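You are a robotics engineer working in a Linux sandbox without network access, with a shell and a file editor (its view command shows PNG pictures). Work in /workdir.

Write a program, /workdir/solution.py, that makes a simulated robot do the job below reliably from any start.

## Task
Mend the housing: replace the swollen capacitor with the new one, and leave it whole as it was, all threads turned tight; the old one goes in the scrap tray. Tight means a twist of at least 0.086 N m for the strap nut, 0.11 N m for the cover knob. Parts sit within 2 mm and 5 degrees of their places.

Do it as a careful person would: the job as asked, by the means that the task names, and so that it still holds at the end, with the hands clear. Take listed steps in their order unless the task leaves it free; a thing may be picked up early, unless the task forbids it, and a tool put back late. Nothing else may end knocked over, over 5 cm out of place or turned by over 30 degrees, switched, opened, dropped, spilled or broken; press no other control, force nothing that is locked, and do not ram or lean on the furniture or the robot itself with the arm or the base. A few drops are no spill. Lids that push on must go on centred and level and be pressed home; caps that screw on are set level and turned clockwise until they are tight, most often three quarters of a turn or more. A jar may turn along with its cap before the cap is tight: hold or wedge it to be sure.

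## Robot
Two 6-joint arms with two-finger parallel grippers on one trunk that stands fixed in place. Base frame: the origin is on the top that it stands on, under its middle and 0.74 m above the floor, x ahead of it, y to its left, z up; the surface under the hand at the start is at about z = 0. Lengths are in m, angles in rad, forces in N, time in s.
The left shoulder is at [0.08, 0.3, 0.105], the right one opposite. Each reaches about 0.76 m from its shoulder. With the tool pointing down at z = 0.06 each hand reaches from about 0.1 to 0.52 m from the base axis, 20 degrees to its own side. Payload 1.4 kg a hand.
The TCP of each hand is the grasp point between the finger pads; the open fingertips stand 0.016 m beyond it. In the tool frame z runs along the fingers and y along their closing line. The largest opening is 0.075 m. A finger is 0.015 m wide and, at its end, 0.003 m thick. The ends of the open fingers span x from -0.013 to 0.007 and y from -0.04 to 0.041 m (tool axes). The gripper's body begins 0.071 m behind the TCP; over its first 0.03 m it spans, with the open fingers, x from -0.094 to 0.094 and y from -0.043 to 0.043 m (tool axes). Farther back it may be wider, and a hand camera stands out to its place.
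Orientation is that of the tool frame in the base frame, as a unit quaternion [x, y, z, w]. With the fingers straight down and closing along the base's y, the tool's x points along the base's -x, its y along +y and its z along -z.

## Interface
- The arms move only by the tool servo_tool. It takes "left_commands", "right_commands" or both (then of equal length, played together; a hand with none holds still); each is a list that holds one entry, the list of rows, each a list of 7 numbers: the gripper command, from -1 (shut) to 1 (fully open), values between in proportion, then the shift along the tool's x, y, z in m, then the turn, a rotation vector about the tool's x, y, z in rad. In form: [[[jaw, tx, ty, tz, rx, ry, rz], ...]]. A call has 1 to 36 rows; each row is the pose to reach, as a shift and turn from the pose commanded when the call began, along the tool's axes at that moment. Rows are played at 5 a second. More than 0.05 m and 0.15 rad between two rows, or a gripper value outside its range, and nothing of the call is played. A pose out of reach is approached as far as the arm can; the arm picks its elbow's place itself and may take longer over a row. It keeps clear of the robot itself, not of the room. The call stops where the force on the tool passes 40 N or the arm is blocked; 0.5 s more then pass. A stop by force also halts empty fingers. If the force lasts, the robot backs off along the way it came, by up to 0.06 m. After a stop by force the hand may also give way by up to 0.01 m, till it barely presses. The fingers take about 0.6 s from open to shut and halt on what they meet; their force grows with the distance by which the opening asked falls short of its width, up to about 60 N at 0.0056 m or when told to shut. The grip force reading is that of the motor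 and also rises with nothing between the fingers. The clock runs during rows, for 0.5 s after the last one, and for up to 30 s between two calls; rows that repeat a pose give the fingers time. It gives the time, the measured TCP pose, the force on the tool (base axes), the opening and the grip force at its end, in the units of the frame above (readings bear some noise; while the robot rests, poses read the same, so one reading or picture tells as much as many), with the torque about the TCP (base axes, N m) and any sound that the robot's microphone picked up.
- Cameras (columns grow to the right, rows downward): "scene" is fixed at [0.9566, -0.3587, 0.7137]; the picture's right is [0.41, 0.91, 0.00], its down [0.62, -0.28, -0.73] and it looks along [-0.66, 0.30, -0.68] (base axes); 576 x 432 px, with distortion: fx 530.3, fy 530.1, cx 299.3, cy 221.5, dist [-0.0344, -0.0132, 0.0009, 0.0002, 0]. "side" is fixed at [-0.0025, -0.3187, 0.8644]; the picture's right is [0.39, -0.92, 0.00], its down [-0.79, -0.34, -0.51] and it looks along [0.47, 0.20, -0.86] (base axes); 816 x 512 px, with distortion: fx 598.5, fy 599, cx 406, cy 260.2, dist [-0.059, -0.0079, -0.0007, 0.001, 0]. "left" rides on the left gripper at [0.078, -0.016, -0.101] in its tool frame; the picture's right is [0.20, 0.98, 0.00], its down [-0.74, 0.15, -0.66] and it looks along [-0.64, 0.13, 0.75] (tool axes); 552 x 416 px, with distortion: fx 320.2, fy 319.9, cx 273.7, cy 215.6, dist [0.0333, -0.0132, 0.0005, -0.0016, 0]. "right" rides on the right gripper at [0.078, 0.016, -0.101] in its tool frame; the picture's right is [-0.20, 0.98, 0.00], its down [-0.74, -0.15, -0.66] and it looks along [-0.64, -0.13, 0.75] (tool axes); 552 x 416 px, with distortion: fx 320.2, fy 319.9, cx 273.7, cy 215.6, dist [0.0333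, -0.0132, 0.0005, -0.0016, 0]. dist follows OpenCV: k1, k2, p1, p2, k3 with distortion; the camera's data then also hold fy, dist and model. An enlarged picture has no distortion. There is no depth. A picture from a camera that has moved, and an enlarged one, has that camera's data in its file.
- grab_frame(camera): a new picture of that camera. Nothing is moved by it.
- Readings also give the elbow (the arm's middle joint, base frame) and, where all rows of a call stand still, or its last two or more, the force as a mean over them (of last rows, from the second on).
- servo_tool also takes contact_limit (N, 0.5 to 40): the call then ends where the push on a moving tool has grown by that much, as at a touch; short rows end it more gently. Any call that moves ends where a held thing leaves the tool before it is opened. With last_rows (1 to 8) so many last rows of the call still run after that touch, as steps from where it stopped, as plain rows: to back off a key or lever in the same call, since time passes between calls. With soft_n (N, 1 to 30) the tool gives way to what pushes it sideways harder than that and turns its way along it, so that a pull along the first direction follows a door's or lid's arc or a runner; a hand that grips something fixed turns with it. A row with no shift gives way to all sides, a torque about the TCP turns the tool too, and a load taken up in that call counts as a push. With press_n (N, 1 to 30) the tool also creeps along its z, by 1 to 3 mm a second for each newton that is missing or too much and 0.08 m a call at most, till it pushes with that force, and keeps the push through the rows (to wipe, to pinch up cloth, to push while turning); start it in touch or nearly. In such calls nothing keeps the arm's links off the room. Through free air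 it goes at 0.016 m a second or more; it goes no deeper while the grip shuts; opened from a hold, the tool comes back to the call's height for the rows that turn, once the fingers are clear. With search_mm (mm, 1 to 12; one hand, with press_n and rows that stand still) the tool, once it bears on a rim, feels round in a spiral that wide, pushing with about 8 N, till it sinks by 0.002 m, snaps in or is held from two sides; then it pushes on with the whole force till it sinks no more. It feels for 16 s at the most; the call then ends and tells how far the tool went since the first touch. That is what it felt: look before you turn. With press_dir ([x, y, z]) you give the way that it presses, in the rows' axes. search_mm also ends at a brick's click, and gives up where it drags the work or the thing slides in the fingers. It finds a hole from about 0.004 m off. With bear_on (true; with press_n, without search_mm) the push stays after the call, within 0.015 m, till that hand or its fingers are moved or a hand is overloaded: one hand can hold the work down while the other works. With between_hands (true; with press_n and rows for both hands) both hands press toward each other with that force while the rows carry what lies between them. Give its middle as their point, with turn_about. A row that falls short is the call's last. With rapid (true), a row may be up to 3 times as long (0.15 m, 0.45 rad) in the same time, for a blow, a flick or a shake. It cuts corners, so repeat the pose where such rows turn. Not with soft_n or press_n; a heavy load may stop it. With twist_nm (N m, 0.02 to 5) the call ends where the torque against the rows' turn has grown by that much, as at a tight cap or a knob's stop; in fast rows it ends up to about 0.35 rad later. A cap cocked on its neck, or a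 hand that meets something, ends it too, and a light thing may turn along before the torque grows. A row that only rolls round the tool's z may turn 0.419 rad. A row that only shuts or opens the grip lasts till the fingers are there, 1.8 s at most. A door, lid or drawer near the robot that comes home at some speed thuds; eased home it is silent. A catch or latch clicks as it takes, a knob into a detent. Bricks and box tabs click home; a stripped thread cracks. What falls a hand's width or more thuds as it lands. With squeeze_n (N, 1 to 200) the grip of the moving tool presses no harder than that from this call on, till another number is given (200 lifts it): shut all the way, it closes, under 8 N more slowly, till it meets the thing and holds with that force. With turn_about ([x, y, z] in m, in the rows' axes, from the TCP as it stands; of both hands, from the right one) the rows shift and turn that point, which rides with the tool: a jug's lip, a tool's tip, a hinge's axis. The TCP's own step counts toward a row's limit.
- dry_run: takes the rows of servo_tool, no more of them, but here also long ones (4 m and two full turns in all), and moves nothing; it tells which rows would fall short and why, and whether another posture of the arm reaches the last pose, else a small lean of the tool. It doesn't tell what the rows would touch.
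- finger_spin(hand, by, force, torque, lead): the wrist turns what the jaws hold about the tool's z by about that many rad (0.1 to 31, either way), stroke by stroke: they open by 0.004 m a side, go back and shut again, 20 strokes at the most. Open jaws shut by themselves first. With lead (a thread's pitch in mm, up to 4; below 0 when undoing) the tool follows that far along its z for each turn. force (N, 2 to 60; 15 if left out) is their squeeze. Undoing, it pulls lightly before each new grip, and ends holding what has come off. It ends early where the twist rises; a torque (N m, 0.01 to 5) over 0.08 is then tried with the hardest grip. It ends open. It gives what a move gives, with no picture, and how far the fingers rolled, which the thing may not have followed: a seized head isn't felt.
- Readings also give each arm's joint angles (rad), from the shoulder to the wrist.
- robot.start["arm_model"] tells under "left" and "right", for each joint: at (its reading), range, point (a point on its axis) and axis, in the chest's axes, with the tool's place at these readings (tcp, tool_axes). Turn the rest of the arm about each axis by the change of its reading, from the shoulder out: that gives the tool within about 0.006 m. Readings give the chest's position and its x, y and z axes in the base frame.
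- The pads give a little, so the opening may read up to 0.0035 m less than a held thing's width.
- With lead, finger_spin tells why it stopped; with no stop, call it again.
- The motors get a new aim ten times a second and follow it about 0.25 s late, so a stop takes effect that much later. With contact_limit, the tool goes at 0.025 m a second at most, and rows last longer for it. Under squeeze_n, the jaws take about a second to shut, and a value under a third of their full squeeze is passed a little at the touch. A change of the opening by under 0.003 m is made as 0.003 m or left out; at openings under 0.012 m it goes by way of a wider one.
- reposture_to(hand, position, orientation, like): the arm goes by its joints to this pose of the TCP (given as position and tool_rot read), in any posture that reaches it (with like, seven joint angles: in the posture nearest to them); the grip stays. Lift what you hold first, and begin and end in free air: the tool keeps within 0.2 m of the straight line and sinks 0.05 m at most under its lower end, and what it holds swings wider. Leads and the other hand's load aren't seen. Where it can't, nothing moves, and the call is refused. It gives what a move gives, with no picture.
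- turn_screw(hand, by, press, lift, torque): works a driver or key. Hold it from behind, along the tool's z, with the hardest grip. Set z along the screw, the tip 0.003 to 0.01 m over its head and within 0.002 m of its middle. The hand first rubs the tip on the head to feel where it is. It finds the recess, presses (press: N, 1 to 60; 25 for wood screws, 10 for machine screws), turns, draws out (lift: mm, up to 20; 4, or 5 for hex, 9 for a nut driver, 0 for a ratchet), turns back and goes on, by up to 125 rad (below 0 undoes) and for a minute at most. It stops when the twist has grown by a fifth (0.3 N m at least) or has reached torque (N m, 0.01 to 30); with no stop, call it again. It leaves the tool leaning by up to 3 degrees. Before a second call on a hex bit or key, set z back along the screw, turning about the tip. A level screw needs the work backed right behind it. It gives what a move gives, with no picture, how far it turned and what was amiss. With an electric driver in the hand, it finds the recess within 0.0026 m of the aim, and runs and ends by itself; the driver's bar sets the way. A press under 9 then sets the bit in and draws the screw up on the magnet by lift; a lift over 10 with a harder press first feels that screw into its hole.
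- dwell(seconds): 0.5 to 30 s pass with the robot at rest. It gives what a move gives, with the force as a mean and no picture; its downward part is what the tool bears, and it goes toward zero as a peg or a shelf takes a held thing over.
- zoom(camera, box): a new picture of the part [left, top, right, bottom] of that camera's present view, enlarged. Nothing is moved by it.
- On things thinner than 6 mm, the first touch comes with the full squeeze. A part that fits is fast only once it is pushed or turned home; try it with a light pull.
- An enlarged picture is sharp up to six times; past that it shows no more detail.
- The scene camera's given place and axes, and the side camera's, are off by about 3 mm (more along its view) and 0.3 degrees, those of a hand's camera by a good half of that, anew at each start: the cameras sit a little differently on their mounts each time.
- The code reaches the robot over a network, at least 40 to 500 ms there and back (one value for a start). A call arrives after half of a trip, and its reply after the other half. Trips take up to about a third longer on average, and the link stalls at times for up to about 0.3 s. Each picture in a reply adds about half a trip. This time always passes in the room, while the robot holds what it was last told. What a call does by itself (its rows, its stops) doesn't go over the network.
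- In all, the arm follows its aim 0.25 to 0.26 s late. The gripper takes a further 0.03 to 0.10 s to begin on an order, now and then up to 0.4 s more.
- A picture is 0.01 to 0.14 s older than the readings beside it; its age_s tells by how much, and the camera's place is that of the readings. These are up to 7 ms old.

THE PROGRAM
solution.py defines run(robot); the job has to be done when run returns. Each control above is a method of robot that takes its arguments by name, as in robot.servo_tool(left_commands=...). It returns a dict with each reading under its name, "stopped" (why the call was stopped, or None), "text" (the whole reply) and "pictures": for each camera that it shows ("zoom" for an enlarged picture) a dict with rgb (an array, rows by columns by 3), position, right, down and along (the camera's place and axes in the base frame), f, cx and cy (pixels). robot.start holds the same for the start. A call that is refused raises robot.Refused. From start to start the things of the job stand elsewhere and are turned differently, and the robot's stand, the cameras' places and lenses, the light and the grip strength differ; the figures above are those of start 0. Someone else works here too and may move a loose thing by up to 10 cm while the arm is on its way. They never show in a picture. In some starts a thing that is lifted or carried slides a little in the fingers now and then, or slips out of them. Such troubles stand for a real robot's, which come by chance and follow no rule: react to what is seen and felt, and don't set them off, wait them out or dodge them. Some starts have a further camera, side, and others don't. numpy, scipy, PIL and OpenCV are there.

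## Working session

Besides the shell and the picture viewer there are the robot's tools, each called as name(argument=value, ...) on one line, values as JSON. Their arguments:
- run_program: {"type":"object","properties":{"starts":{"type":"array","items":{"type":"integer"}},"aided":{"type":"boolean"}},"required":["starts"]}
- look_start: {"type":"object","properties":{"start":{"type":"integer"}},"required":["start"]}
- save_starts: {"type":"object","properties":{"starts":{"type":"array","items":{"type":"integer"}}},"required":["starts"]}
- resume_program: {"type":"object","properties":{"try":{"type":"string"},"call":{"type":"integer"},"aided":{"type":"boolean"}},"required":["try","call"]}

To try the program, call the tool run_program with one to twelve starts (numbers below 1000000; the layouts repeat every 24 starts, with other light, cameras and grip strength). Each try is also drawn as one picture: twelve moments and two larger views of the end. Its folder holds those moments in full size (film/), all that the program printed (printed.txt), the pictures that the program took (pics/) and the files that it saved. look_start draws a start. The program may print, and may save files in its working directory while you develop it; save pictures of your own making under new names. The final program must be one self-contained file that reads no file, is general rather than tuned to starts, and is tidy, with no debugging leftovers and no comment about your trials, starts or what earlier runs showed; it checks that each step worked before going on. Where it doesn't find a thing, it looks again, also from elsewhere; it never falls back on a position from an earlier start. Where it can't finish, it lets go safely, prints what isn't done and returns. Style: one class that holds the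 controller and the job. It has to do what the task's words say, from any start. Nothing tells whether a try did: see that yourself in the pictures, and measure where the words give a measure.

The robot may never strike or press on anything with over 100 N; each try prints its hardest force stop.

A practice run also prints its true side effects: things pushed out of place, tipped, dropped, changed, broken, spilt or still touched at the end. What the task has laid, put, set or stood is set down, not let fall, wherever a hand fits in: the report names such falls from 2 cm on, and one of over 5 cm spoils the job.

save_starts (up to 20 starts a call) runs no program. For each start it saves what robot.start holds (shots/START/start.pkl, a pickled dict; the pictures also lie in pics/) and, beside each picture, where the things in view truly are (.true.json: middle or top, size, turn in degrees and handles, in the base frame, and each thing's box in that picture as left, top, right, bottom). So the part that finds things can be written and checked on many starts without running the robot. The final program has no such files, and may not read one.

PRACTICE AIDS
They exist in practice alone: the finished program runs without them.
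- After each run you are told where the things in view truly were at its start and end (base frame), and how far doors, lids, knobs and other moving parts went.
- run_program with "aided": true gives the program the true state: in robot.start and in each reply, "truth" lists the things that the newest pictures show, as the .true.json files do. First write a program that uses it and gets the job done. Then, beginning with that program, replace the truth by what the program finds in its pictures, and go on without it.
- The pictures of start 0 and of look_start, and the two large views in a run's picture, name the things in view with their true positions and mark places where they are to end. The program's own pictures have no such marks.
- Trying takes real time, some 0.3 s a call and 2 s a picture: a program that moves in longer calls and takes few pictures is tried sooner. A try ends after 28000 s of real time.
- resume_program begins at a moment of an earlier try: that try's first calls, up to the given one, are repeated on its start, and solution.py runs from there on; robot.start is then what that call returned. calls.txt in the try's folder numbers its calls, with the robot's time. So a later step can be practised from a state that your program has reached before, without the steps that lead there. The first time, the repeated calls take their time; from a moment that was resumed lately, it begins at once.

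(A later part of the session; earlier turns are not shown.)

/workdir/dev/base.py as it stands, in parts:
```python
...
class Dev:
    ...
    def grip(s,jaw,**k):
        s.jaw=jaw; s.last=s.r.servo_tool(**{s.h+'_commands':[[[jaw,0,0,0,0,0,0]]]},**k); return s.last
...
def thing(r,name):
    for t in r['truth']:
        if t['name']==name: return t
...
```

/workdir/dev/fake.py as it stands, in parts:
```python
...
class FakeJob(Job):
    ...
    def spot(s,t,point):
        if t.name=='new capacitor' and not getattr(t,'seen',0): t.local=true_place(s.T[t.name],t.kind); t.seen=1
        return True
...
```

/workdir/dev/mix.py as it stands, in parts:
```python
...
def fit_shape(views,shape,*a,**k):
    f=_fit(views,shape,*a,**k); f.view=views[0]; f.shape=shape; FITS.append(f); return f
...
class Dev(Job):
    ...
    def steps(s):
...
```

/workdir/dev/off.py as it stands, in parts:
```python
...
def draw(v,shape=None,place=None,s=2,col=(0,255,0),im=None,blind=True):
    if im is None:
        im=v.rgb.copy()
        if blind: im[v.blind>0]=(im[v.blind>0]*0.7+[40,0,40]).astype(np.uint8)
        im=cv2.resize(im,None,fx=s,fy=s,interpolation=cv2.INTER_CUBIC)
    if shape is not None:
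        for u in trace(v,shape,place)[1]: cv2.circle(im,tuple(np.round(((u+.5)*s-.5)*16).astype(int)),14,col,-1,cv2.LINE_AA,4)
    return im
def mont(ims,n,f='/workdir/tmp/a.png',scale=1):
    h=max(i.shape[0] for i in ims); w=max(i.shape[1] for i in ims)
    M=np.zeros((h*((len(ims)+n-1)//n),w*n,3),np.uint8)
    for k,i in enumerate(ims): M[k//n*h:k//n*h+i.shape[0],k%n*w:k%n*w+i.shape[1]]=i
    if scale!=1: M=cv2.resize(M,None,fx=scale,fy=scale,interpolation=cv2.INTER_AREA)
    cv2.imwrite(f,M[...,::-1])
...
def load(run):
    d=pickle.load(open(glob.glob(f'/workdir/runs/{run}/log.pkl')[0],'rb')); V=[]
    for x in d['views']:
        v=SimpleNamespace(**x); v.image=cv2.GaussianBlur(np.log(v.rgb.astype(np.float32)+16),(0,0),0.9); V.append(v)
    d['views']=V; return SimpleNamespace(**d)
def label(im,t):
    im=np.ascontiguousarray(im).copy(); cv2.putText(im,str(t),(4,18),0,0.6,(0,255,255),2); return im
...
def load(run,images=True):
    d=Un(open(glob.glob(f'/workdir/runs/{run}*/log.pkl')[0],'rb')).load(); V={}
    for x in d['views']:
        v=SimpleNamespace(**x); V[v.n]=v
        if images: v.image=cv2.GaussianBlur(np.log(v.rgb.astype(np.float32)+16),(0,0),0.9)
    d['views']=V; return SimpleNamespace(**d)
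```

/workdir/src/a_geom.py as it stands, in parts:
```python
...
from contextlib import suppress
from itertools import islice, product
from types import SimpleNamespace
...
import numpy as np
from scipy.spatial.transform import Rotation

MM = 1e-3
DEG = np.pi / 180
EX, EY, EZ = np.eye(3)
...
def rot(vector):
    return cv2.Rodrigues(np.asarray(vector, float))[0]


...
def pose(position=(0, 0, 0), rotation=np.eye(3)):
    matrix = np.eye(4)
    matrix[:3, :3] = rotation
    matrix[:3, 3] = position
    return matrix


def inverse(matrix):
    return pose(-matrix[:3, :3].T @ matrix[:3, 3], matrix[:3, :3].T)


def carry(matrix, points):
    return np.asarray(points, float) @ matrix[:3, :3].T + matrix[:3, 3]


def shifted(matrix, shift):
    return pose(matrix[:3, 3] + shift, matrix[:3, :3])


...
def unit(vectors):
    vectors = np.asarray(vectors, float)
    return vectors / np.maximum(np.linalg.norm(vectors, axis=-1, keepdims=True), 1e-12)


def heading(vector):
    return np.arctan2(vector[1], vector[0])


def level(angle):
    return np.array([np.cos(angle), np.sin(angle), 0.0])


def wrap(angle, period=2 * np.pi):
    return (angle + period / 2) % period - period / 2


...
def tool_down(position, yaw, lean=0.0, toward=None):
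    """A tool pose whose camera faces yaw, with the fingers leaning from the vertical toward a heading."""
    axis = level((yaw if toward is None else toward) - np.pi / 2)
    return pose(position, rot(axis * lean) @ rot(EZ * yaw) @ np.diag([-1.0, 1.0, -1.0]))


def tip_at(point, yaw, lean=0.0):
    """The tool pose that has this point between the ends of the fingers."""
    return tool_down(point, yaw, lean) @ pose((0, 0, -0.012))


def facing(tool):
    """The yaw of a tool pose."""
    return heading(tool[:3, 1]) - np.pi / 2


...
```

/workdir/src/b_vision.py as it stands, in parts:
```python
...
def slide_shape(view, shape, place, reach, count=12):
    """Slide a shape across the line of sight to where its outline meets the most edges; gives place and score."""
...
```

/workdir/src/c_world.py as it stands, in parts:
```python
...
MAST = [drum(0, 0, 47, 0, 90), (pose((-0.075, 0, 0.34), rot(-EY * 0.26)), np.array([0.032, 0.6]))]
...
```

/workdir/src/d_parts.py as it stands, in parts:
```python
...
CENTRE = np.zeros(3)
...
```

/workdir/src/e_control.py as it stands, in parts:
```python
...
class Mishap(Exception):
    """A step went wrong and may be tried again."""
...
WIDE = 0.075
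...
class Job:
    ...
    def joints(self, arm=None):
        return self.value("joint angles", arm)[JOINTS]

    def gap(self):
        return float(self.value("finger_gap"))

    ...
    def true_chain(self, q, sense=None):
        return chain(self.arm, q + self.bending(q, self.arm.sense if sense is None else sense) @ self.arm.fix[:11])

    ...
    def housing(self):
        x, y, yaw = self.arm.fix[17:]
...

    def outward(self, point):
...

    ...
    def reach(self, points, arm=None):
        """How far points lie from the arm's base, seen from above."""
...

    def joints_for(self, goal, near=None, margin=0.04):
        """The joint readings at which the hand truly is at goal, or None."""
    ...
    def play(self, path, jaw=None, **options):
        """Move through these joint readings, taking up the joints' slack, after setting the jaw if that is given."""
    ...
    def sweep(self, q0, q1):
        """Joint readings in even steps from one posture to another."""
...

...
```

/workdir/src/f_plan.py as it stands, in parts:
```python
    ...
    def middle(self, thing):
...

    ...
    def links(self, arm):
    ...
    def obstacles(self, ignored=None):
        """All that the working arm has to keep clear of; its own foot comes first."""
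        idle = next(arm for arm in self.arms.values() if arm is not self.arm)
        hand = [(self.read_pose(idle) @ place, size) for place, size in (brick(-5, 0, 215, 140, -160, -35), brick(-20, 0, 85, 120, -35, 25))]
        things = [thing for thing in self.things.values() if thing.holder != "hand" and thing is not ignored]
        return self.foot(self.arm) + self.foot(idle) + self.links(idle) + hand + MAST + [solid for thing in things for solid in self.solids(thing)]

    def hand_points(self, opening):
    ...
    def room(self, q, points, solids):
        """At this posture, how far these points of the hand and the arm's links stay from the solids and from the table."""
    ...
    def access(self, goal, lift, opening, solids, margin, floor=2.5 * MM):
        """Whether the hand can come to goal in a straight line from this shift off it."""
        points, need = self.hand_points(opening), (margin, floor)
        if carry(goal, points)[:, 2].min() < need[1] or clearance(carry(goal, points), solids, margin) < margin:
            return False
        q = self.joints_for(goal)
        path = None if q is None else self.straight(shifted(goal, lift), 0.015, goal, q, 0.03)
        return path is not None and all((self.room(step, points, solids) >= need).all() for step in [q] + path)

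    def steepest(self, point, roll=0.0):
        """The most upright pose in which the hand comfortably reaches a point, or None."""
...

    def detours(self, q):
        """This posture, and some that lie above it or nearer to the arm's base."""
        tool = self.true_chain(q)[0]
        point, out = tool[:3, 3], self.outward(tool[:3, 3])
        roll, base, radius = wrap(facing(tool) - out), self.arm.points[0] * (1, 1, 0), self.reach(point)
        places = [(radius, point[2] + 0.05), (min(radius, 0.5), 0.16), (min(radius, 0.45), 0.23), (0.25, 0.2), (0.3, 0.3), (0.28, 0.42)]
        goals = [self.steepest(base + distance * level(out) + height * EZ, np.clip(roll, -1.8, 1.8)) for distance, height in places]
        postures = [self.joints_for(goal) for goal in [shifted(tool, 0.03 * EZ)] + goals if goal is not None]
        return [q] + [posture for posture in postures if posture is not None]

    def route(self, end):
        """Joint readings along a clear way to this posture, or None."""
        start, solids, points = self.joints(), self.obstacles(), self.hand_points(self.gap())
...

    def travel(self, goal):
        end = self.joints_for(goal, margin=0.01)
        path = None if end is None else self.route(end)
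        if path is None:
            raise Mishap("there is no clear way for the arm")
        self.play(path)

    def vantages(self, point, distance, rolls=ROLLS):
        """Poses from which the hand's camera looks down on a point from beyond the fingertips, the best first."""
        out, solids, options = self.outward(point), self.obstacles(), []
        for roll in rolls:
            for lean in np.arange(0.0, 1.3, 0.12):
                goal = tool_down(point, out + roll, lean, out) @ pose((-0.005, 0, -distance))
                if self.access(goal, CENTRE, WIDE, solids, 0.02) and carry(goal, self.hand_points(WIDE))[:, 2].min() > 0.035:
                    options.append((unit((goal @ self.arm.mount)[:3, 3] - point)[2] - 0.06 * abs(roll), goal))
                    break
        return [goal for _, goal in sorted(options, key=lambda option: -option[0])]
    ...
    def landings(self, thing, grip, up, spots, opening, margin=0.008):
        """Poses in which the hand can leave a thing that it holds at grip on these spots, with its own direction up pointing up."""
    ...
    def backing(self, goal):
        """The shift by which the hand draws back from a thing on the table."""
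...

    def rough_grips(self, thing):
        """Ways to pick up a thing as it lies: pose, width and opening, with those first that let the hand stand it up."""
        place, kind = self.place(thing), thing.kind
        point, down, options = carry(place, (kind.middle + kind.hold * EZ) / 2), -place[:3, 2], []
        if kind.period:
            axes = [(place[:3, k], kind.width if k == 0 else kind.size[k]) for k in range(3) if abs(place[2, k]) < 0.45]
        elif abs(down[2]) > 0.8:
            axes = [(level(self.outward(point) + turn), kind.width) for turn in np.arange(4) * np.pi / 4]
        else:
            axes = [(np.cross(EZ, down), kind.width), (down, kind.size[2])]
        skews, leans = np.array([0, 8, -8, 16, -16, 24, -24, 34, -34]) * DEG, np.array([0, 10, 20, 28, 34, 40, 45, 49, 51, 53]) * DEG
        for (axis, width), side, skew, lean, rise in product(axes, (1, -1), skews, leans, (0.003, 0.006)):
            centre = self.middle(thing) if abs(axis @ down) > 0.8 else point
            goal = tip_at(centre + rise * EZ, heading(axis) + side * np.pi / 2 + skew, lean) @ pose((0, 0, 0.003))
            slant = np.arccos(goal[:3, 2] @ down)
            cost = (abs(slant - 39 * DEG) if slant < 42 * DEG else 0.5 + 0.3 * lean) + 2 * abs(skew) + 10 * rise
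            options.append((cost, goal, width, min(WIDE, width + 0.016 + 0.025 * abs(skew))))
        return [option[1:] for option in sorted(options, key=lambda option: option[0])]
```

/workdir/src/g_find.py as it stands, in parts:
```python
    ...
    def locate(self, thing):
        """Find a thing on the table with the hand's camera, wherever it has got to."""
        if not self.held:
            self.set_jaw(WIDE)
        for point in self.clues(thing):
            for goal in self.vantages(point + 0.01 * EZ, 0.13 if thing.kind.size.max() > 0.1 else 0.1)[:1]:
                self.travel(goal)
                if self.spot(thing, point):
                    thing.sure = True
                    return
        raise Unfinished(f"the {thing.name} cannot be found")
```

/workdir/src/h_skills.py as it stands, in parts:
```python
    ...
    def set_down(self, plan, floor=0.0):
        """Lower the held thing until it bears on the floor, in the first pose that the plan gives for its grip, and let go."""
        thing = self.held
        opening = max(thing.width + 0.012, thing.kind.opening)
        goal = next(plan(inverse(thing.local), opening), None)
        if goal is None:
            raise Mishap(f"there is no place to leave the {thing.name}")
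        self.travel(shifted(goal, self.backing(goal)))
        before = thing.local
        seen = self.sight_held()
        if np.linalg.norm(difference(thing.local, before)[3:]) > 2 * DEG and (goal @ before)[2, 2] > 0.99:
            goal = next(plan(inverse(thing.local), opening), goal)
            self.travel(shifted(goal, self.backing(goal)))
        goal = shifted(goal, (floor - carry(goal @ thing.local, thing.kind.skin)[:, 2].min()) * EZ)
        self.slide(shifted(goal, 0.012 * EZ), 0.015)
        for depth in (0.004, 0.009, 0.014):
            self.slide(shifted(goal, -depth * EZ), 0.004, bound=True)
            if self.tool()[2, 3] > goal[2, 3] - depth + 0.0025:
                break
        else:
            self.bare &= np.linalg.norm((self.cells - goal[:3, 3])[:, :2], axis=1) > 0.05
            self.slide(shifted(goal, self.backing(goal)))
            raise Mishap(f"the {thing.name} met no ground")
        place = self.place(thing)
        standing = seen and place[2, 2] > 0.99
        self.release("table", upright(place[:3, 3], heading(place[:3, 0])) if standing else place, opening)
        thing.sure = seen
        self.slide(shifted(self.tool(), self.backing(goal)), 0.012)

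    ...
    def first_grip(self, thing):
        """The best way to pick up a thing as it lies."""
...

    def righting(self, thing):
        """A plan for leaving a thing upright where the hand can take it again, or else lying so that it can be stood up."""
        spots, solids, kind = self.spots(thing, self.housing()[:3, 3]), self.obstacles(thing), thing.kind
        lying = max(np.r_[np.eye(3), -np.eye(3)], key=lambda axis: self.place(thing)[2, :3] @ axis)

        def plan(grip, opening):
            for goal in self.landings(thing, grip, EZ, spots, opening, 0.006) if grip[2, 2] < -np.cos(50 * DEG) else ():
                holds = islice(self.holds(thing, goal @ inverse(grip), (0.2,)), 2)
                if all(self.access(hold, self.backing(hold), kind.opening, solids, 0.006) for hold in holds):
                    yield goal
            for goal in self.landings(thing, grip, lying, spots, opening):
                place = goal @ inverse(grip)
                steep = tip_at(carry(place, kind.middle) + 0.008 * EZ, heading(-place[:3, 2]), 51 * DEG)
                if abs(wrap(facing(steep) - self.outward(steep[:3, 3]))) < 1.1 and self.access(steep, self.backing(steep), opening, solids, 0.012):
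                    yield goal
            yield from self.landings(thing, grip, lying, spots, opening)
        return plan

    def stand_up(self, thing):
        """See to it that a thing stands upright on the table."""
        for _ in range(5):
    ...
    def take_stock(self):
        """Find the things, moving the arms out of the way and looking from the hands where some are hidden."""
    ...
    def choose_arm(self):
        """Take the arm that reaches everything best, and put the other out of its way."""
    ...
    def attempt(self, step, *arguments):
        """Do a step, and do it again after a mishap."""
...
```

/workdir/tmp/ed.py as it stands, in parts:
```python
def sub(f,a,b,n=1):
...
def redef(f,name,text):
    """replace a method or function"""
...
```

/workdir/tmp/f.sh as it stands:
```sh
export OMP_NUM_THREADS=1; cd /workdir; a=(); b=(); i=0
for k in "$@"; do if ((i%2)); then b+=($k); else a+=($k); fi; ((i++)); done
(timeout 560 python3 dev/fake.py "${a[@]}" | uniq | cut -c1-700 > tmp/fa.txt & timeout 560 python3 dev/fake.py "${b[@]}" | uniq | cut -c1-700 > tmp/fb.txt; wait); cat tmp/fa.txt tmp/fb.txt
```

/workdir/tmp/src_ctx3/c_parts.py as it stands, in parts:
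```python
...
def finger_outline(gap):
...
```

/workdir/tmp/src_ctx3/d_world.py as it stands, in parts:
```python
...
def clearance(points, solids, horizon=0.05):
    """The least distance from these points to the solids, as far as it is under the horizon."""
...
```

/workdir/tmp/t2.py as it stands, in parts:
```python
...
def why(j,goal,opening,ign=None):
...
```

```bash
cd /workdir; cat > tmp/t4.py <<'E'
exec(open('tmp/t2.py').read())
for k in (6,17,19,30,41,43,54):
    j=FakeJob(k); j.take_stock(); j.choose_arm(); t=j.things['new capacitor']; j.spot(t,0); m=j.middle(t); out=j.outward(m); b=j.things['board']
    print(k,j.arm.side,'r %.0f'%(j.reach(m)*1e3),'other %.0f'%(j.reach(m,j.arms['left'])*1e3),'plug heading %.0f'%(wrap(heading(-t.local[:3,2])-out)/DEG),'tilt',j.T['new capacitor']['tilt'],'z',m[2],'on board',carry(inverse(b.local),m)*1e3,'board yaw %.0f'%(wrap(heading(b.local[:3,0])-out,np.pi)/DEG))
    if k<24:
      for lean in (40,45,50,55,60,65,70):
        print('   lean',lean,[a for a in range(-60,61,10) if j.joints_for(tip_at(m+.004*EZ,out+a*DEG,lean*DEG)@pose((0,0,.003))) is not None],end='')
      print()
      n=0
      for g,w,o in j.rough_grips(t):
        if j.joints_for(g) is not None and n<6: n+=1; print('     lean %.0f open %.0f'%(np.arccos(-g[2,2])/DEG,o*1e3),end=' '); why(j,g,o,t)
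E
export OMP_NUM_THREADS=1; python3 tmp/t4.py
```

```text
6 right r 715 other 760 plug heading -142 tilt 97 z 0.023 on board [34.6  16.22 23.  ] board yaw 2
   lean 40 []   lean 45 []   lean 50 []   lean 55 []   lean 60 [-10, 0, 10]   lean 65 [-20, -10, 0, 10, 20]   lean 70 [-30, -20, -10, 0, 10, 20, 30]
17 right r 653 other 780 plug heading 75 tilt 100 z 0.012999999999999998 on board [ -9. -76.  13.] board yaw -13
   lean 40 []   lean 45 [-20, -10, 0, 10, 20]   lean 50 [-30, -20, -10, 0, 10, 20, 30]   lean 55 [-40, -30, -20, -10, 0, 10, 20, 30, 40]   lean 60 [-40, -30, -20, -10, 0, 10, 20, 30, 40]   lean 65 [-50, -40, -30, -20, -10, 0, 10, 20, 30, 40, 50]   lean 70 [-50, -40, -30, -20, -10, 0, 10, 20, 30, 40, 50]
     lean 45 open 53 q [0.27 1.14 0.6  0.61 1.79 0.22] floor 6.2 roll -15 board[0] -4.8 at [ 7.  26.5 15.9]
     lean 49 open 53 q [0.28 1.03 0.85 0.4  1.81 0.21] floor 6.2 roll -15 board[0] -4.8 at [ 7.  26.5 15.9]
     lean 45 open 53 q [0.27 1.14 0.59 0.63 1.79 0.22] floor 9.2 roll -15 board[0] -1.8 at [ 7.  26.5 15.9]
     lean 51 open 53 q [0.28 1.   0.94 0.31 1.82 0.2 ] floor 6.2 roll -15 board[0] -4.8 at [ 7.  26.5 15.9]
     lean 53 open 53 q [0.28 0.97 1.02 0.23 1.83 0.2 ] floor 3.8 roll -15 board[0] -4.7 at [ 7.  26.5 15.9]
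     lean 49 open 53 q [0.28 1.03 0.84 0.41 1.81 0.21] floor 9.2 roll -15 board[0] -1.8 at [ 7.  26.5 15.9]
19 right r 667 other 798 plug heading -88 tilt 66 z 0.014 on board [ 34.68 -78.6   14.  ] board yaw 4
   lean 40 []   lean 45 [0]   lean 50 [-20, -10, 0, 10, 20]   lean 55 [-30, -20, -10, 0, 10, 20, 30]   lean 60 [-40, -30, -20, -10, 0, 10, 20, 30, 40]   lean 65 [-40, -30, -20, -10, 0, 10, 20, 30, 40]   lean 70 [-50, -40, -30, -20, -10, 0, 10, 20, 30, 40, 50]
     lean 45 open 53 q [ 0.21  1.3   0.28  0.75  1.54 -0.03] floor 7.2 roll 2 board[0] -3.8 at [ 7.  26.5 15.9]
     lean 49 open 53 q [ 0.21  1.09  0.73  0.43  1.54 -0.03] floor 7.2 roll 2 board[0] -3.8 at [ 7.  26.5 15.9]
     lean 51 open 53 q [ 0.21  1.05  0.84  0.33  1.54 -0.02] floor 7.2 roll 2 board[0] -3.8 at [ 7.  26.5 15.9]
     lean 53 open 53 q [ 0.21  1.01  0.93  0.24  1.54 -0.02] floor 4.5 roll 2 board[0] -3.7 at [ 7.  26.5 15.9]
     lean 49 open 53 q [ 0.21  1.09  0.72  0.44  1.54 -0.03] floor 10.2 roll 2 board[0] -0.8 at [ 7.  26.5 15.9]
     lean 51 open 53 q [ 0.21  1.05  0.83  0.34  1.54 -0.02] floor 10.2 roll 2 board[0] -0.8 at [ 7.  26.5 15.9]
30 right r 715 other 760 plug heading -142 tilt 97 z 0.023 on board [34.6  16.22 23.  ] board yaw 2
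41 right r 653 other 780 plug heading 75 tilt 100 z 0.012999999999999998 on board [ -9. -76.  13.] board yaw -13
43 right r 667 other 798 plug heading -88 tilt 66 z 0.014 on board [ 34.68 -78.6   14.  ] board yaw 4
54 right r 715 other 760 plug heading -142 tilt 97 z 0.023 on board [34.6  16.22 23.  ] board yaw 2
```

```bash
cd /workdir; python3 - <<'E'
exec(open('tmp/ed.py').read())
redef('f','rough_grips','''
    def rough_grips(self, thing):
        """Ways to pick up a thing as it lies: pose, width and opening, with those first that let the hand stand it up."""
        place, kind, middle = self.place(thing), thing.kind, self.middle(thing)
        point, down, options = carry(place, (kind.middle + kind.hold * EZ) / 2), -place[:3, 2], []
        if kind.period:
            axes = [(place[:3, k], kind.width if k == 0 else kind.size[k]) for k in range(3) if abs(place[2, k]) < 0.5]
        elif abs(down[2]) > 0.8:
            axes = [(level(self.outward(point) + turn), kind.width) for turn in np.arange(4) * np.pi / 4]
        else:
            axes = [(unit(np.cross(EZ, down)), kind.width), (down, kind.size[2])]
        skews, leans = np.array([0, 8, -8, 16, -16, 23, -23, 30, -30]) * DEG, np.array([0, 10, 20, 28, 34, 40, 45, 49, 51, 53, 56, 58]) * DEG
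        for (axis, width), side, skew, lean in product(axes, (1, -1), skews, leans):
            yaw = heading(axis) + side * np.pi / 2 + skew
            hand = rot(-level(yaw) * side * np.arcsin(axis[2])) @ tool_down(CENTRE, yaw, lean)[:3, :3]
            slant = np.arccos(hand[:, 2] @ down)
            cost = (abs(slant - 39 * DEG) if slant < 42 * DEG else 0.5 + 0.3 * lean) + 2 * abs(skew)
            for rise, short in product((0.003, 0.006, 0.009), (0.0, 0.007)):
                tip = (middle if abs(axis @ down) > 0.8 else point) + rise * EZ - short * level(yaw)
                options.append((cost + 30 * rise + 80 * short, pose(tip - 0.009 * hand[:, 2], hand), width, min(WIDE, width + 0.016 + 0.025 * abs(skew))))
        return [option[1:] for option in sorted(options, key=lambda option: option[0])]
''')
sub('f','''        if carry(goal, points)[:, 2].min() < need[1] or clearance(carry(goal, points), solids, margin) < margin:
            return False
        q = self.joints_for(goal)
        path = None if q is None else self.straight''','''        q = self.joints_for(goal) if carry(goal, points)[:, 2].min() >= floor else None
        if q is None or clearance(carry(goal, points), solids, margin) < margin:
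            return False
        path = self.straight''')
sub('f',"for step in [q] + path)","for step in [q] + path)")
E
cat > tmp/t4.py <<'E'
exec(open('tmp/t2.py').read())
for k in (6,17,19,2):
    j=FakeJob(k); j.take_stock(); j.choose_arm(); t=j.things['new capacitor']; j.spot(t,0); t0=time.time()
    try: g,w,o=j.first_grip(t); print(k,'%.1fs lean %.0f open %.0f'%(time.time()-t0,np.arccos(-g[2,2])/DEG,o*1e3),(inverse(t.local)@g)[:3,1],(carry(g,[0,0,.009])-j.middle(t))*1e3,end=' '); why(j,g,o,t); continue
    except Unfinished: n=0; print(k,time.time()-t0)
    for g,w,o in j.rough_grips(t):
        if j.joints_for(g) is not None and n<8: n+=1; print('     lean %.0f open %.0f'%(np.arccos(-g[2,2])/DEG,o*1e3),end=' '); why(j,g,o,t)
print(j.arm.low,j.arm.high)
E
cat > tmp/t5.py <<'E'
exec(open('tmp/t2.py').read())
class J(FakeJob):
    def travel(s,goal):
        try: super().travel(goal)
        except Mishap:
            end=s.joints_for(goal,margin=.01); why(s,goal,s.gap())
            solids,points=s.obstacles(),s.hand_points(s.gap())
            if s.held: points=np.vstack([points,carry(s.held.local,s.held.kind.skin)])
            for q0 in (s.joints(),end) if end is not None else ():
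                for q in s.detours(q0): print(q,s.true_chain(q)[0][:3,3]*1000,s.room(q,points,solids)*1000)
                print()
            raise
j=J(int(sys.argv[1]))
try: [j.attempt(st,*[j.things[x] for x in n]) for _,st,*n in j.steps()]
except Unfinished as e: print(e)
E
export OMP_NUM_THREADS=1; python3 tmp/t4.py; python3 tmp/t5.py 8; python3 tmp/t5.py 12
```

```text
6 3.9s lean 58 open 67 [0.87 0.06 0.5 ] [-2.89  1.97  5.24] q [ 0.33  1.31  0.36  0.43  1.43 -0.09] floor 3.0 roll 8 board[0] 7.6 at [  7.   -33.29  15.9 ]
17 0.2s lean 46 open 53 [ 0.  0. -1.] [0. 0. 6.] q [0.23 1.06 0.77 0.49 1.64 0.31] floor 4.3 roll -15 board[0] 2.9 at [ 7.  26.5 15.9]
19 1.9295392036437988
     lean 53 open 53 q [0.1  1.14 0.7  0.41 1.19 0.23] floor -3.8 roll 2 board[0] 7.8 at [ 7.  26.5 15.9]
     lean 55 open 53 q [0.1  1.09 0.82 0.3  1.2  0.24] floor -3.7 roll 2 board[0] 7.8 at [ 7.  26.5 15.9]
     lean 57 open 53 q [0.1  1.05 0.91 0.21 1.21 0.26] floor -3.7 roll 2 board[0] 7.9 at [ 7.  26.5 15.9]
     lean 59 open 53 q [0.11 1.01 1.03 0.08 1.22 0.28] floor -3.6 roll 2 board[0] 8.0 at [ 7.  26.5 15.9]
     lean 61 open 53 q [ 0.11  0.99  1.1  -0.01  1.23  0.29] floor -3.8 roll 2 board[0] 8.0 at [ 7.  26.5 15.9]
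     lean 53 open 53 q [0.1  1.14 0.69 0.42 1.19 0.23] floor -0.8 roll 2 board[0] 10.8 at [ 7.  26.5 15.9]
     lean 55 open 53 q [0.1  1.09 0.81 0.31 1.2  0.24] floor -0.7 roll 2 board[0] 10.8 at [ 7.  26.5 15.9]
     lean 57 open 53 q [0.1  1.05 0.91 0.22 1.21 0.26] floor -0.7 roll 2 board[0] 10.9 at [ 7.  26.5 15.9]
2 0.2s lean 41 open 53 [-0.  0. -1.] [0. 0. 9.] q [0.15 0.99 0.84 0.59 1.4  0.48] floor 5.4 roll -21
[-2.58 -1.54  0.03 -1.54  0.03 -2.06] [3.02 2.06 3.05 1.54 3.11 2.06]
q [ 2.46 -0.05  1.92  1.26  1.57  0.  ] floor 94.1 roll 0
[1.04 0.26 1.43 1.43 1.57 0.  ] [209.38  42.93 145.04] [ 30.   129.13]
[1.04 0.11 1.39 1.42 1.57 0.  ] [209.38  42.92 195.04] [ 30.   178.06]
[1.04 0.18 1.47 1.38 1.57 0.  ] [209.38  42.92 160.  ] [ 30.   143.48]
[1.04 0.07 1.31 1.45 1.57 0.  ] [209.38  42.92 229.99] [ 30.   212.73]
[ 1.04 -0.06  1.56  1.43  1.57  0.  ] [185.57  83.92 199.99] [ 30.   183.02]
[ 1.04 -0.07  1.21  1.39  1.57  0.  ] [210.68  40.68 299.98] [ 30.  282.9]
[ 1.04 -0.16  0.89  1.39  1.57  0.  ] [200.64  57.96 419.96] [ 30.   390.75]

[ 2.46 -0.05  1.92  1.26  1.57  0.  ] [-108.41  165.37  110.  ] [30.  94.1]
[ 2.46 -0.05  1.8   1.37  1.57  0.  ] [-108.41  165.37  139.99] [ 30.   124.09]
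[ 2.46 -0.04  1.72  1.45  1.57  0.  ] [-108.41  165.37  159.99] [ 30.   144.09]
[ 2.46 -0.04  1.72  1.45  1.57  0.  ] [-108.41  165.37  160.  ] [ 30.  144.1]
[ 2.46 -0.32  1.66  1.39  1.57  0.  ] [-108.41  165.37  229.99] [ 30.   212.61]
[ 2.46 -0.06  1.56  1.43  1.57  0.  ] [-135.22  143.92  199.99] [ 30.   183.02]
[ 2.46 -0.07  1.21  1.39  1.57  0.  ] [-174.26  112.69  299.98] [ 30.   282.91]
[ 2.46 -0.16  0.89  1.39  1.57  0.  ] [-158.66  125.17  419.96] [ 30.   390.75]

  at prepare prepare>stand_up>locate>travel>travel there is no clear way for the arm
mishap
q [ 2.22  0.07  2.25  1.18  2.16 -0.97] floor 50.9 roll -98
[ 0.91 -0.74  2.68  0.73  0.77 -0.97] [ 87.02 113.3   58.41] [25.11 39.75]
[ 0.91 -0.76  2.57  0.86  0.77 -0.97] [ 87.02 113.3   88.41] [25.11 69.74]
[ 1.54 -0.18  2.04  1.27  1.57 -0.53] [ 87.02 113.29 108.41] [25.71 75.14]
[ 1.54 -0.17  1.83  1.47  1.57 -0.53] [ 87.02 113.29 160.  ] [ 30.   126.73]
[ 1.59 -0.44  1.74  1.43  1.64 -0.49] [ 87.02 113.3  229.99] [ 30.   197.33]
[ 1.53 -0.09  1.59  1.43  1.59 -0.54] [ 95.81  52.37 200.  ] [ 30.   167.44]
[ 1.54 -0.11  1.26  1.37  1.63 -0.55] [102.96   2.88 299.99] [ 30.   268.43]
[ 1.59 -0.2   0.97  1.36  1.71 -0.56] [100.1   22.66 419.97] [ 30.   394.24]

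[ 2.22  0.07  2.25  1.18  2.16 -0.97] [56.09 93.01 72.42] [15.13 40.67]
[ 2.22  0.02  2.17  1.31  2.16 -0.97] [ 56.08  93.   102.42] [19.42 70.67]
[ 1.8  -0.26  2.05  1.34  1.57 -1.5 ] [ 56.09  93.   122.42] [ 5.79 89.15]
[ 1.82 -0.33  1.96  1.41  1.59 -1.48] [ 56.09  93.   160.  ] [ 24.87 125.58]
[ 1.9  -0.51  1.84  1.41  1.69 -1.42] [ 56.09  93.01 229.99] [ 30.   194.07]
[ 1.79 -0.23  1.74  1.42  1.61 -1.51] [ 55.25  49.85 200.  ] [  4.   164.77]
[ 1.79 -0.17  1.36  1.44  1.67 -1.53] [ 54.28  -0.14 299.99] [  0.04 263.71]
[ 1.88 -0.27  1.11  1.4   1.8  -1.53] [ 54.67  19.84 419.98] [ 30.   385.86]

  at prepare prepare>stand_up>set_down>travel>travel there is no clear way for the arm
mishap
```

```bash
cd /workdir; python3 - <<'E'
exec(open('tmp/ed.py').read())
sub('f',"side * np.arcsin(axis[2]))","side * np.arcsin(axis[2]) / 2)")
sub('f',"self.links(idle) + hand + MAST + [solid for thing in things for solid in self.solids(thing)]","self.links(idle) + hand + mast + [solid for thing in things for solid in self.solids(thing)]")
sub('f','''        things = [thing for thing in self.things.values() if thing.holder != "hand" and thing is not ignored]
''','''        mast = [(place, size + 0.015) for place, size in MAST]
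        things = [thing for thing in self.things.values() if thing.holder != "hand" and thing is not ignored]
''')
redef('f','detours','''
    def detours(self, q):
        """Postures that lie above this one or nearer to the arm's base."""
        tool = self.true_chain(q)[0]
        point, out = tool[:3, 3], self.outward(tool[:3, 3])
        roll, base, radius = np.clip(wrap(facing(tool) - out), -1.8, 1.8), self.arm.points[0] * (1, 1, 0), self.reach(point)
        places = [(radius, point[2] + 0.05, roll), (min(radius, 0.5), 0.16, roll), (min(radius, 0.45), 0.23, roll), (0.25, 0.2, roll),
                  (0.3, 0.3, roll), (0.28, 0.42, roll), (0.15, 0.17, roll), (0.15, 0.17, np.copysign(1.5, roll)), (0.14, 0.24, 0)]
        goals = [self.steepest(base + distance * level(out) + height * EZ, turn) for distance, height, turn in places]
        postures = [self.joints_for(goal) for goal in [shifted(tool, 0.03 * EZ), shifted(tool, 0.08 * EZ)] + goals if goal is not None]
        return [posture for posture in postures if posture is not None]
''')
redef('f','route','''
    def route(self, goal):
        """Joint readings along a clear way to this pose, or None."""
        start, end, solids, points = self.joints(), self.joints_for(goal, margin=0.01), self.obstacles(), self.hand_points(self.gap())
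        if end is None:
            return None
        if self.held:
            points = np.vstack([points, carry(self.held.local, self.held.kind.skin)])
        ends = [(self.true_chain(q)[0][:3, 3], self.room(q, points, solids) - MM) for q in (start, end)]

        def free(q):
            tip = self.true_chain(q)[0][:3, 3]
            need = np.min([room + 0.25 * max(0, np.linalg.norm(tip - at) - 0.035) for at, room in ends] + [(0.016, 0.025)], axis=0)
            return (self.room(q, points, solids) >= need).all()

        @cache
        def clear(a, b):
            return all(map(free, np.linspace(nodes[a], nodes[b], 3 * len(self.sweep(nodes[a], nodes[b])) + 1)[1:]))

        nodes = np.array([start, end])
        if not clear(0, 1):
            nodes = np.array([start, end, *filter(free, self.detours(start) + self.detours(end))])
        lengths = np.linalg.norm((nodes[:, None] - nodes) * (1, 1, 1, 1, 1, 0.5), axis=2) + 0.05
        while (before := dijkstra(lengths, indices=0, return_predecessors=True)[1])[1] >= 0:
            legs = [(before[1], 1)]
            while legs[0][0]:
                legs.insert(0, (before[legs[0][0]], legs[0][0]))
            blocked = next((leg for leg in legs if not clear(*leg)), None)
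            if blocked is None:
                return [q for a, b in legs for q in self.sweep(nodes[a], nodes[b]) + [nodes[b]]][:-1]
            lengths[blocked] = np.inf
        return None
''')
redef('f','travel','''
    def travel(self, goals):
        """Go by a clear way to the first of these poses to which there is one; gives its index."""
        for index, goal in enumerate(islice(goals, 8)):
            if (path := self.route(goal)) is not None:
                self.play(path)
                return index
        raise Mishap("there is no clear way for the arm")
''')
redef('f','travel','''
    def travel(self, goal):
        path = self.route(goal)
        if path is None:
            raise Mishap("there is no clear way for the arm")
        self.play(path)

    def approach(self, goals, off=None):
        """Go to the first of these poses to which there is a clear way, or to the shift off(pose) from it; gives that pose or None."""
        for goal in islice(goals, 8):
            path = self.route(shifted(goal, off(goal)) if off else goal)
            if path is not None:
                self.play(path)
                return goal
        return None
''')
sub('a',"from itertools","from functools import cache\nfrom itertools")
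sub('a',"from scipy.spatial","from scipy.sparse.csgraph import dijkstra\nfrom scipy.spatial")
sub('h','''        goal = next(plan(inverse(thing.local), opening), None)
        if goal is None:
            raise Mishap(f"there is no place to leave the {thing.name}")
        self.travel(shifted(goal, self.backing(goal)))
''','''        goal = self.approach(plan(inverse(thing.local), opening), self.backing)
        if goal is None:
            raise Mishap(f"there is no place to leave the {thing.name}")
''')
sub('h','''            goal = next(plan(inverse(thing.local), opening), goal)
            self.travel(shifted(goal, self.backing(goal)))
''','''            goal = self.approach(chained(islice(plan(inverse(thing.local), opening), 4), [goal]), self.backing)
''')
sub('h',"chained(islice(plan(inverse(thing.local), opening), 4), [goal])","[*islice(plan(inverse(thing.local), opening), 1), goal]")
sub('g','''            for goal in self.vantages(point + 0.01 * EZ, 0.13 if thing.kind.size.max() > 0.1 else 0.1)[:1]:
                self.travel(goal)
                if self.spot(thing, point):
                    thing.sure = True
                    return
''','''            vantages = self.vantages(point + 0.01 * EZ, 0.13 if thing.kind.size.max() > 0.1 else 0.1)
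            if self.approach(vantages) is not None and self.spot(thing, point):
                thing.sure = True
                return
''')
redef('h','righting','''
    def righting(self, thing):
        """A plan for leaving a thing upright where the hand can take it again, or else lying so that it can be stood up."""
        spots, solids, kind = self.spots(thing, self.housing()[:3, 3]), self.obstacles(thing), thing.kind
        lying = max(np.r_[np.eye(3), -np.eye(3)], key=lambda axis: self.place(thing)[2, :3] @ axis)

        def plan(grip, opening):
            for goal in self.landings(thing, grip, EZ, spots, opening, 0.006) if grip[2, 2] < -np.cos(50 * DEG) else ():
                holds = islice(self.holds(thing, goal @ inverse(grip), (0.2,)), 2)
                if all(self.access(hold, self.backing(hold), kind.opening, solids, 0.006) for hold in holds):
                    yield goal
            for room, tilt in product((0.02, 0.008, None), (0, 0.15, 0.3)):
                for goal in self.landings(thing, grip, unit(lying - tilt * grip[:3, 2]), spots, opening):
                    place = goal @ inverse(grip)
                    steep = tip_at(carry(place, kind.middle) + 0.008 * EZ, heading(-place[:3, 2]), 51 * DEG)
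                    handy = abs(wrap(facing(steep) - self.outward(steep[:3, 3]))) < 1.1
                    if room is None or handy and self.access(steep, self.backing(steep), opening, solids, room):
                        yield goal
        return plan
''')
E
bash tmp/f.sh 6 8 12 17 19 20 22 7
```

```text
6 r OK | sim 997 calls 399 cpu 35 | [r706 l58 ro8 s143 o67] new>r228L104 [r247 l7 ro-89 s97 o53] new>r262L90 [r234 l51 ro29 s39 o54] new>r246 ob:0.22/3.7 kno>r351 cov>r420  1:0.22/3.7 nut>r310  2:0.22/3.7 nut>r277 str>r222 old>r197
12 l OK | sim 974 calls 390 cpu 41 | [r555 l28 ro18 s90 o53] new>r228L90 [r201 l51 ro-35 s39 o54] new>r400 ob:0.22/3.7 kno>r358 cov>r227  1:0.22/3.7 nut>r315  2:0.22/3.7 nut>r356 str>r221 old>r192
19 r OK | sim 982 calls 388 cpu 29 | [r660 l50 ro2 s82 o53] new>r256L90 [r229 l51 ro-34 s39 o54] new>r243 ob:0.22/3.7 kno>r240 cov>r372  1:0.22/3.7 nut>r286  2:0.22/3.7 nut>r357 str>r183 old>r257
  at prepare prepare>stand_up the new capacitor does not stay upright
22 l UNFINISHED mishap | sim 103 calls 67 cpu 165 | [r199 l0 ro-15 s90 o54] new>r226L90 [r247 l0 ro-28 s90 o54] new>r226L90 [r247 l0 ro-28 s90 o54] new>r226L90 [r247 l0 ro-28 s90 o54] new>r226L90 [r247 l0 ro-28 s90 o54] new>r226L90
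8 l OK | sim 953 calls 369 cpu 30 | [r203 l56 ro-45 s41 o54] new>r234 ob:0.22/3.7 kno>r354 cov>r380  1:0.22/3.7 nut>r309  2:0.22/3.7 nut>r228 str>r405 old>r553L17
17 r OK | sim 974 calls 392 cpu 29 | [r647 l45 ro-15 s94 o53] new>r309L90 [r294 l51 ro64 s39 o54] new>r240 ob:0.22/3.7 kno>r335 cov>r357  1:0.22/3.7 nut>r361  2:0.22/3.7 nut>r254 str>r221 old>r207
20 l OK | sim 964 calls 370 cpu 37 | [r276 l20 ro14 s90 o53] new>r198L90 [r172 l51 ro35 s39 o54] new>r371 ob:0.22/3.7 kno>r323 cov>r372  1:0.22/3.7 nut>r253  2:0.22/3.7 nut>r213 str>r408 old>r550L17
7 r OK | sim 975 calls 386 cpu 33 | [r659 l53 ro33 s96 o56] new>r264L90 [r238 l51 ro35 s39 o54] new>r241 ob:0.22/3.7 kno>r249 cov>r359  1:0.22/3.7 nut>r292  2:0.22/3.7 nut>r357 str>r199 old>r224
```

```bash
cd /workdir; python3 - <<'E'
exec(open('tmp/ed.py').read())
sub('f',"0.5 + 0.3 * lean) + 2 * abs(skew)","0.5 + 0.3 * lean + 0.3 * (level(yaw) @ down < -0.7)) + 2 * abs(skew)")
E
cat > tmp/t4.py <<'E'
exec(open('dev/off.py').read())
d=load('030'); a=d.arm
for x in (a.guess,a.fix): print(x[:11]/DEG,x[11:14]*1e3,x[14:17]/DEG)
d0=load('029'); ims=[]
for V,n in ((d0.views,1),(d0.views,13),(d0.views,24),(d0.views,29),(d0.views,28),(d0.views,10),(d.views,54),(d.views,50)):
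    v=V[n]; v.pose=a.mount; v.blind=np.zeros_like(v.blind); sh=finger_outline(v.gap); pl,_=slide_shape(v,sh,np.eye(4),5*MM)
    f=fit_shape([v],sh,pl,np.r_[[3*MM]*3,[1e-5]*3],np.array([2,1,.6,.5])*MM,np.eye(4)); print(n,'gap %.1f'%(v.gap*1e3),-f.place[:3,3]*1e3,'%.2f'%f.support,f.count)
    ims.append(label(draw(v,sh,f.place,1),n))
mont(ims,4,scale=.8)
E
python3 tmp/t4.py; bash tmp/f.sh 22 1
```

```text
[ 0.    0.    0.    0.    0.    0.    0.05  0.12  0.3   1.1  -0.12] [-1.02  2.16  0.81] [0. 0. 0.]
[ 0.08 -0.17 -0.47  1.71  1.4   2.84  0.03  0.12  0.45  0.91 -0.1 ] [-0.2   1.75  0.81] [0.12 0.09 0.3 ]
1 gap 75.0 [-1.02  2.16  0.81] 0.96 84
13 gap 34.2 [-1.    2.17  0.67] 1.00 61
24 gap 25.1 [-0.93  2.23  0.34] 0.59 61
29 gap 25.8 [-0.77  2.2   0.47] 0.77 61
28 gap 16.8 [-0.84  2.08  0.64] 0.90 50
10 gap 37.2 [-0.96  2.12  0.37] 0.88 56
54 gap 28.0 [0.46 1.55 0.28] 0.23 3
50 gap 16.7 [-1.29  1.88  1.3 ] 0.93 50
22 l OK | sim 979 calls 387 cpu 36 | [r193 l0 ro74 s90 o53] new>r258L90 [r230 l51 ro-29 s39 o54] new>r246 ob:0.22/3.7 kno>r242 cov>r355  1:0.22/3.7 nut>r357  2:0.22/3.7 nut>r302 str>r209 old>r597L26
1 l OK | sim 982 calls 393 cpu 36 | [r241 l0 ro-91 s90 o54] new>r255L90 [r237 l51 ro-60 s39 o54] new>r244 ob:0.22/3.7 kno>r362 cov>r241  1:0.22/3.7 nut>r373  2:0.22/3.7 nut>r301 str>r405 old>r603L26
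```

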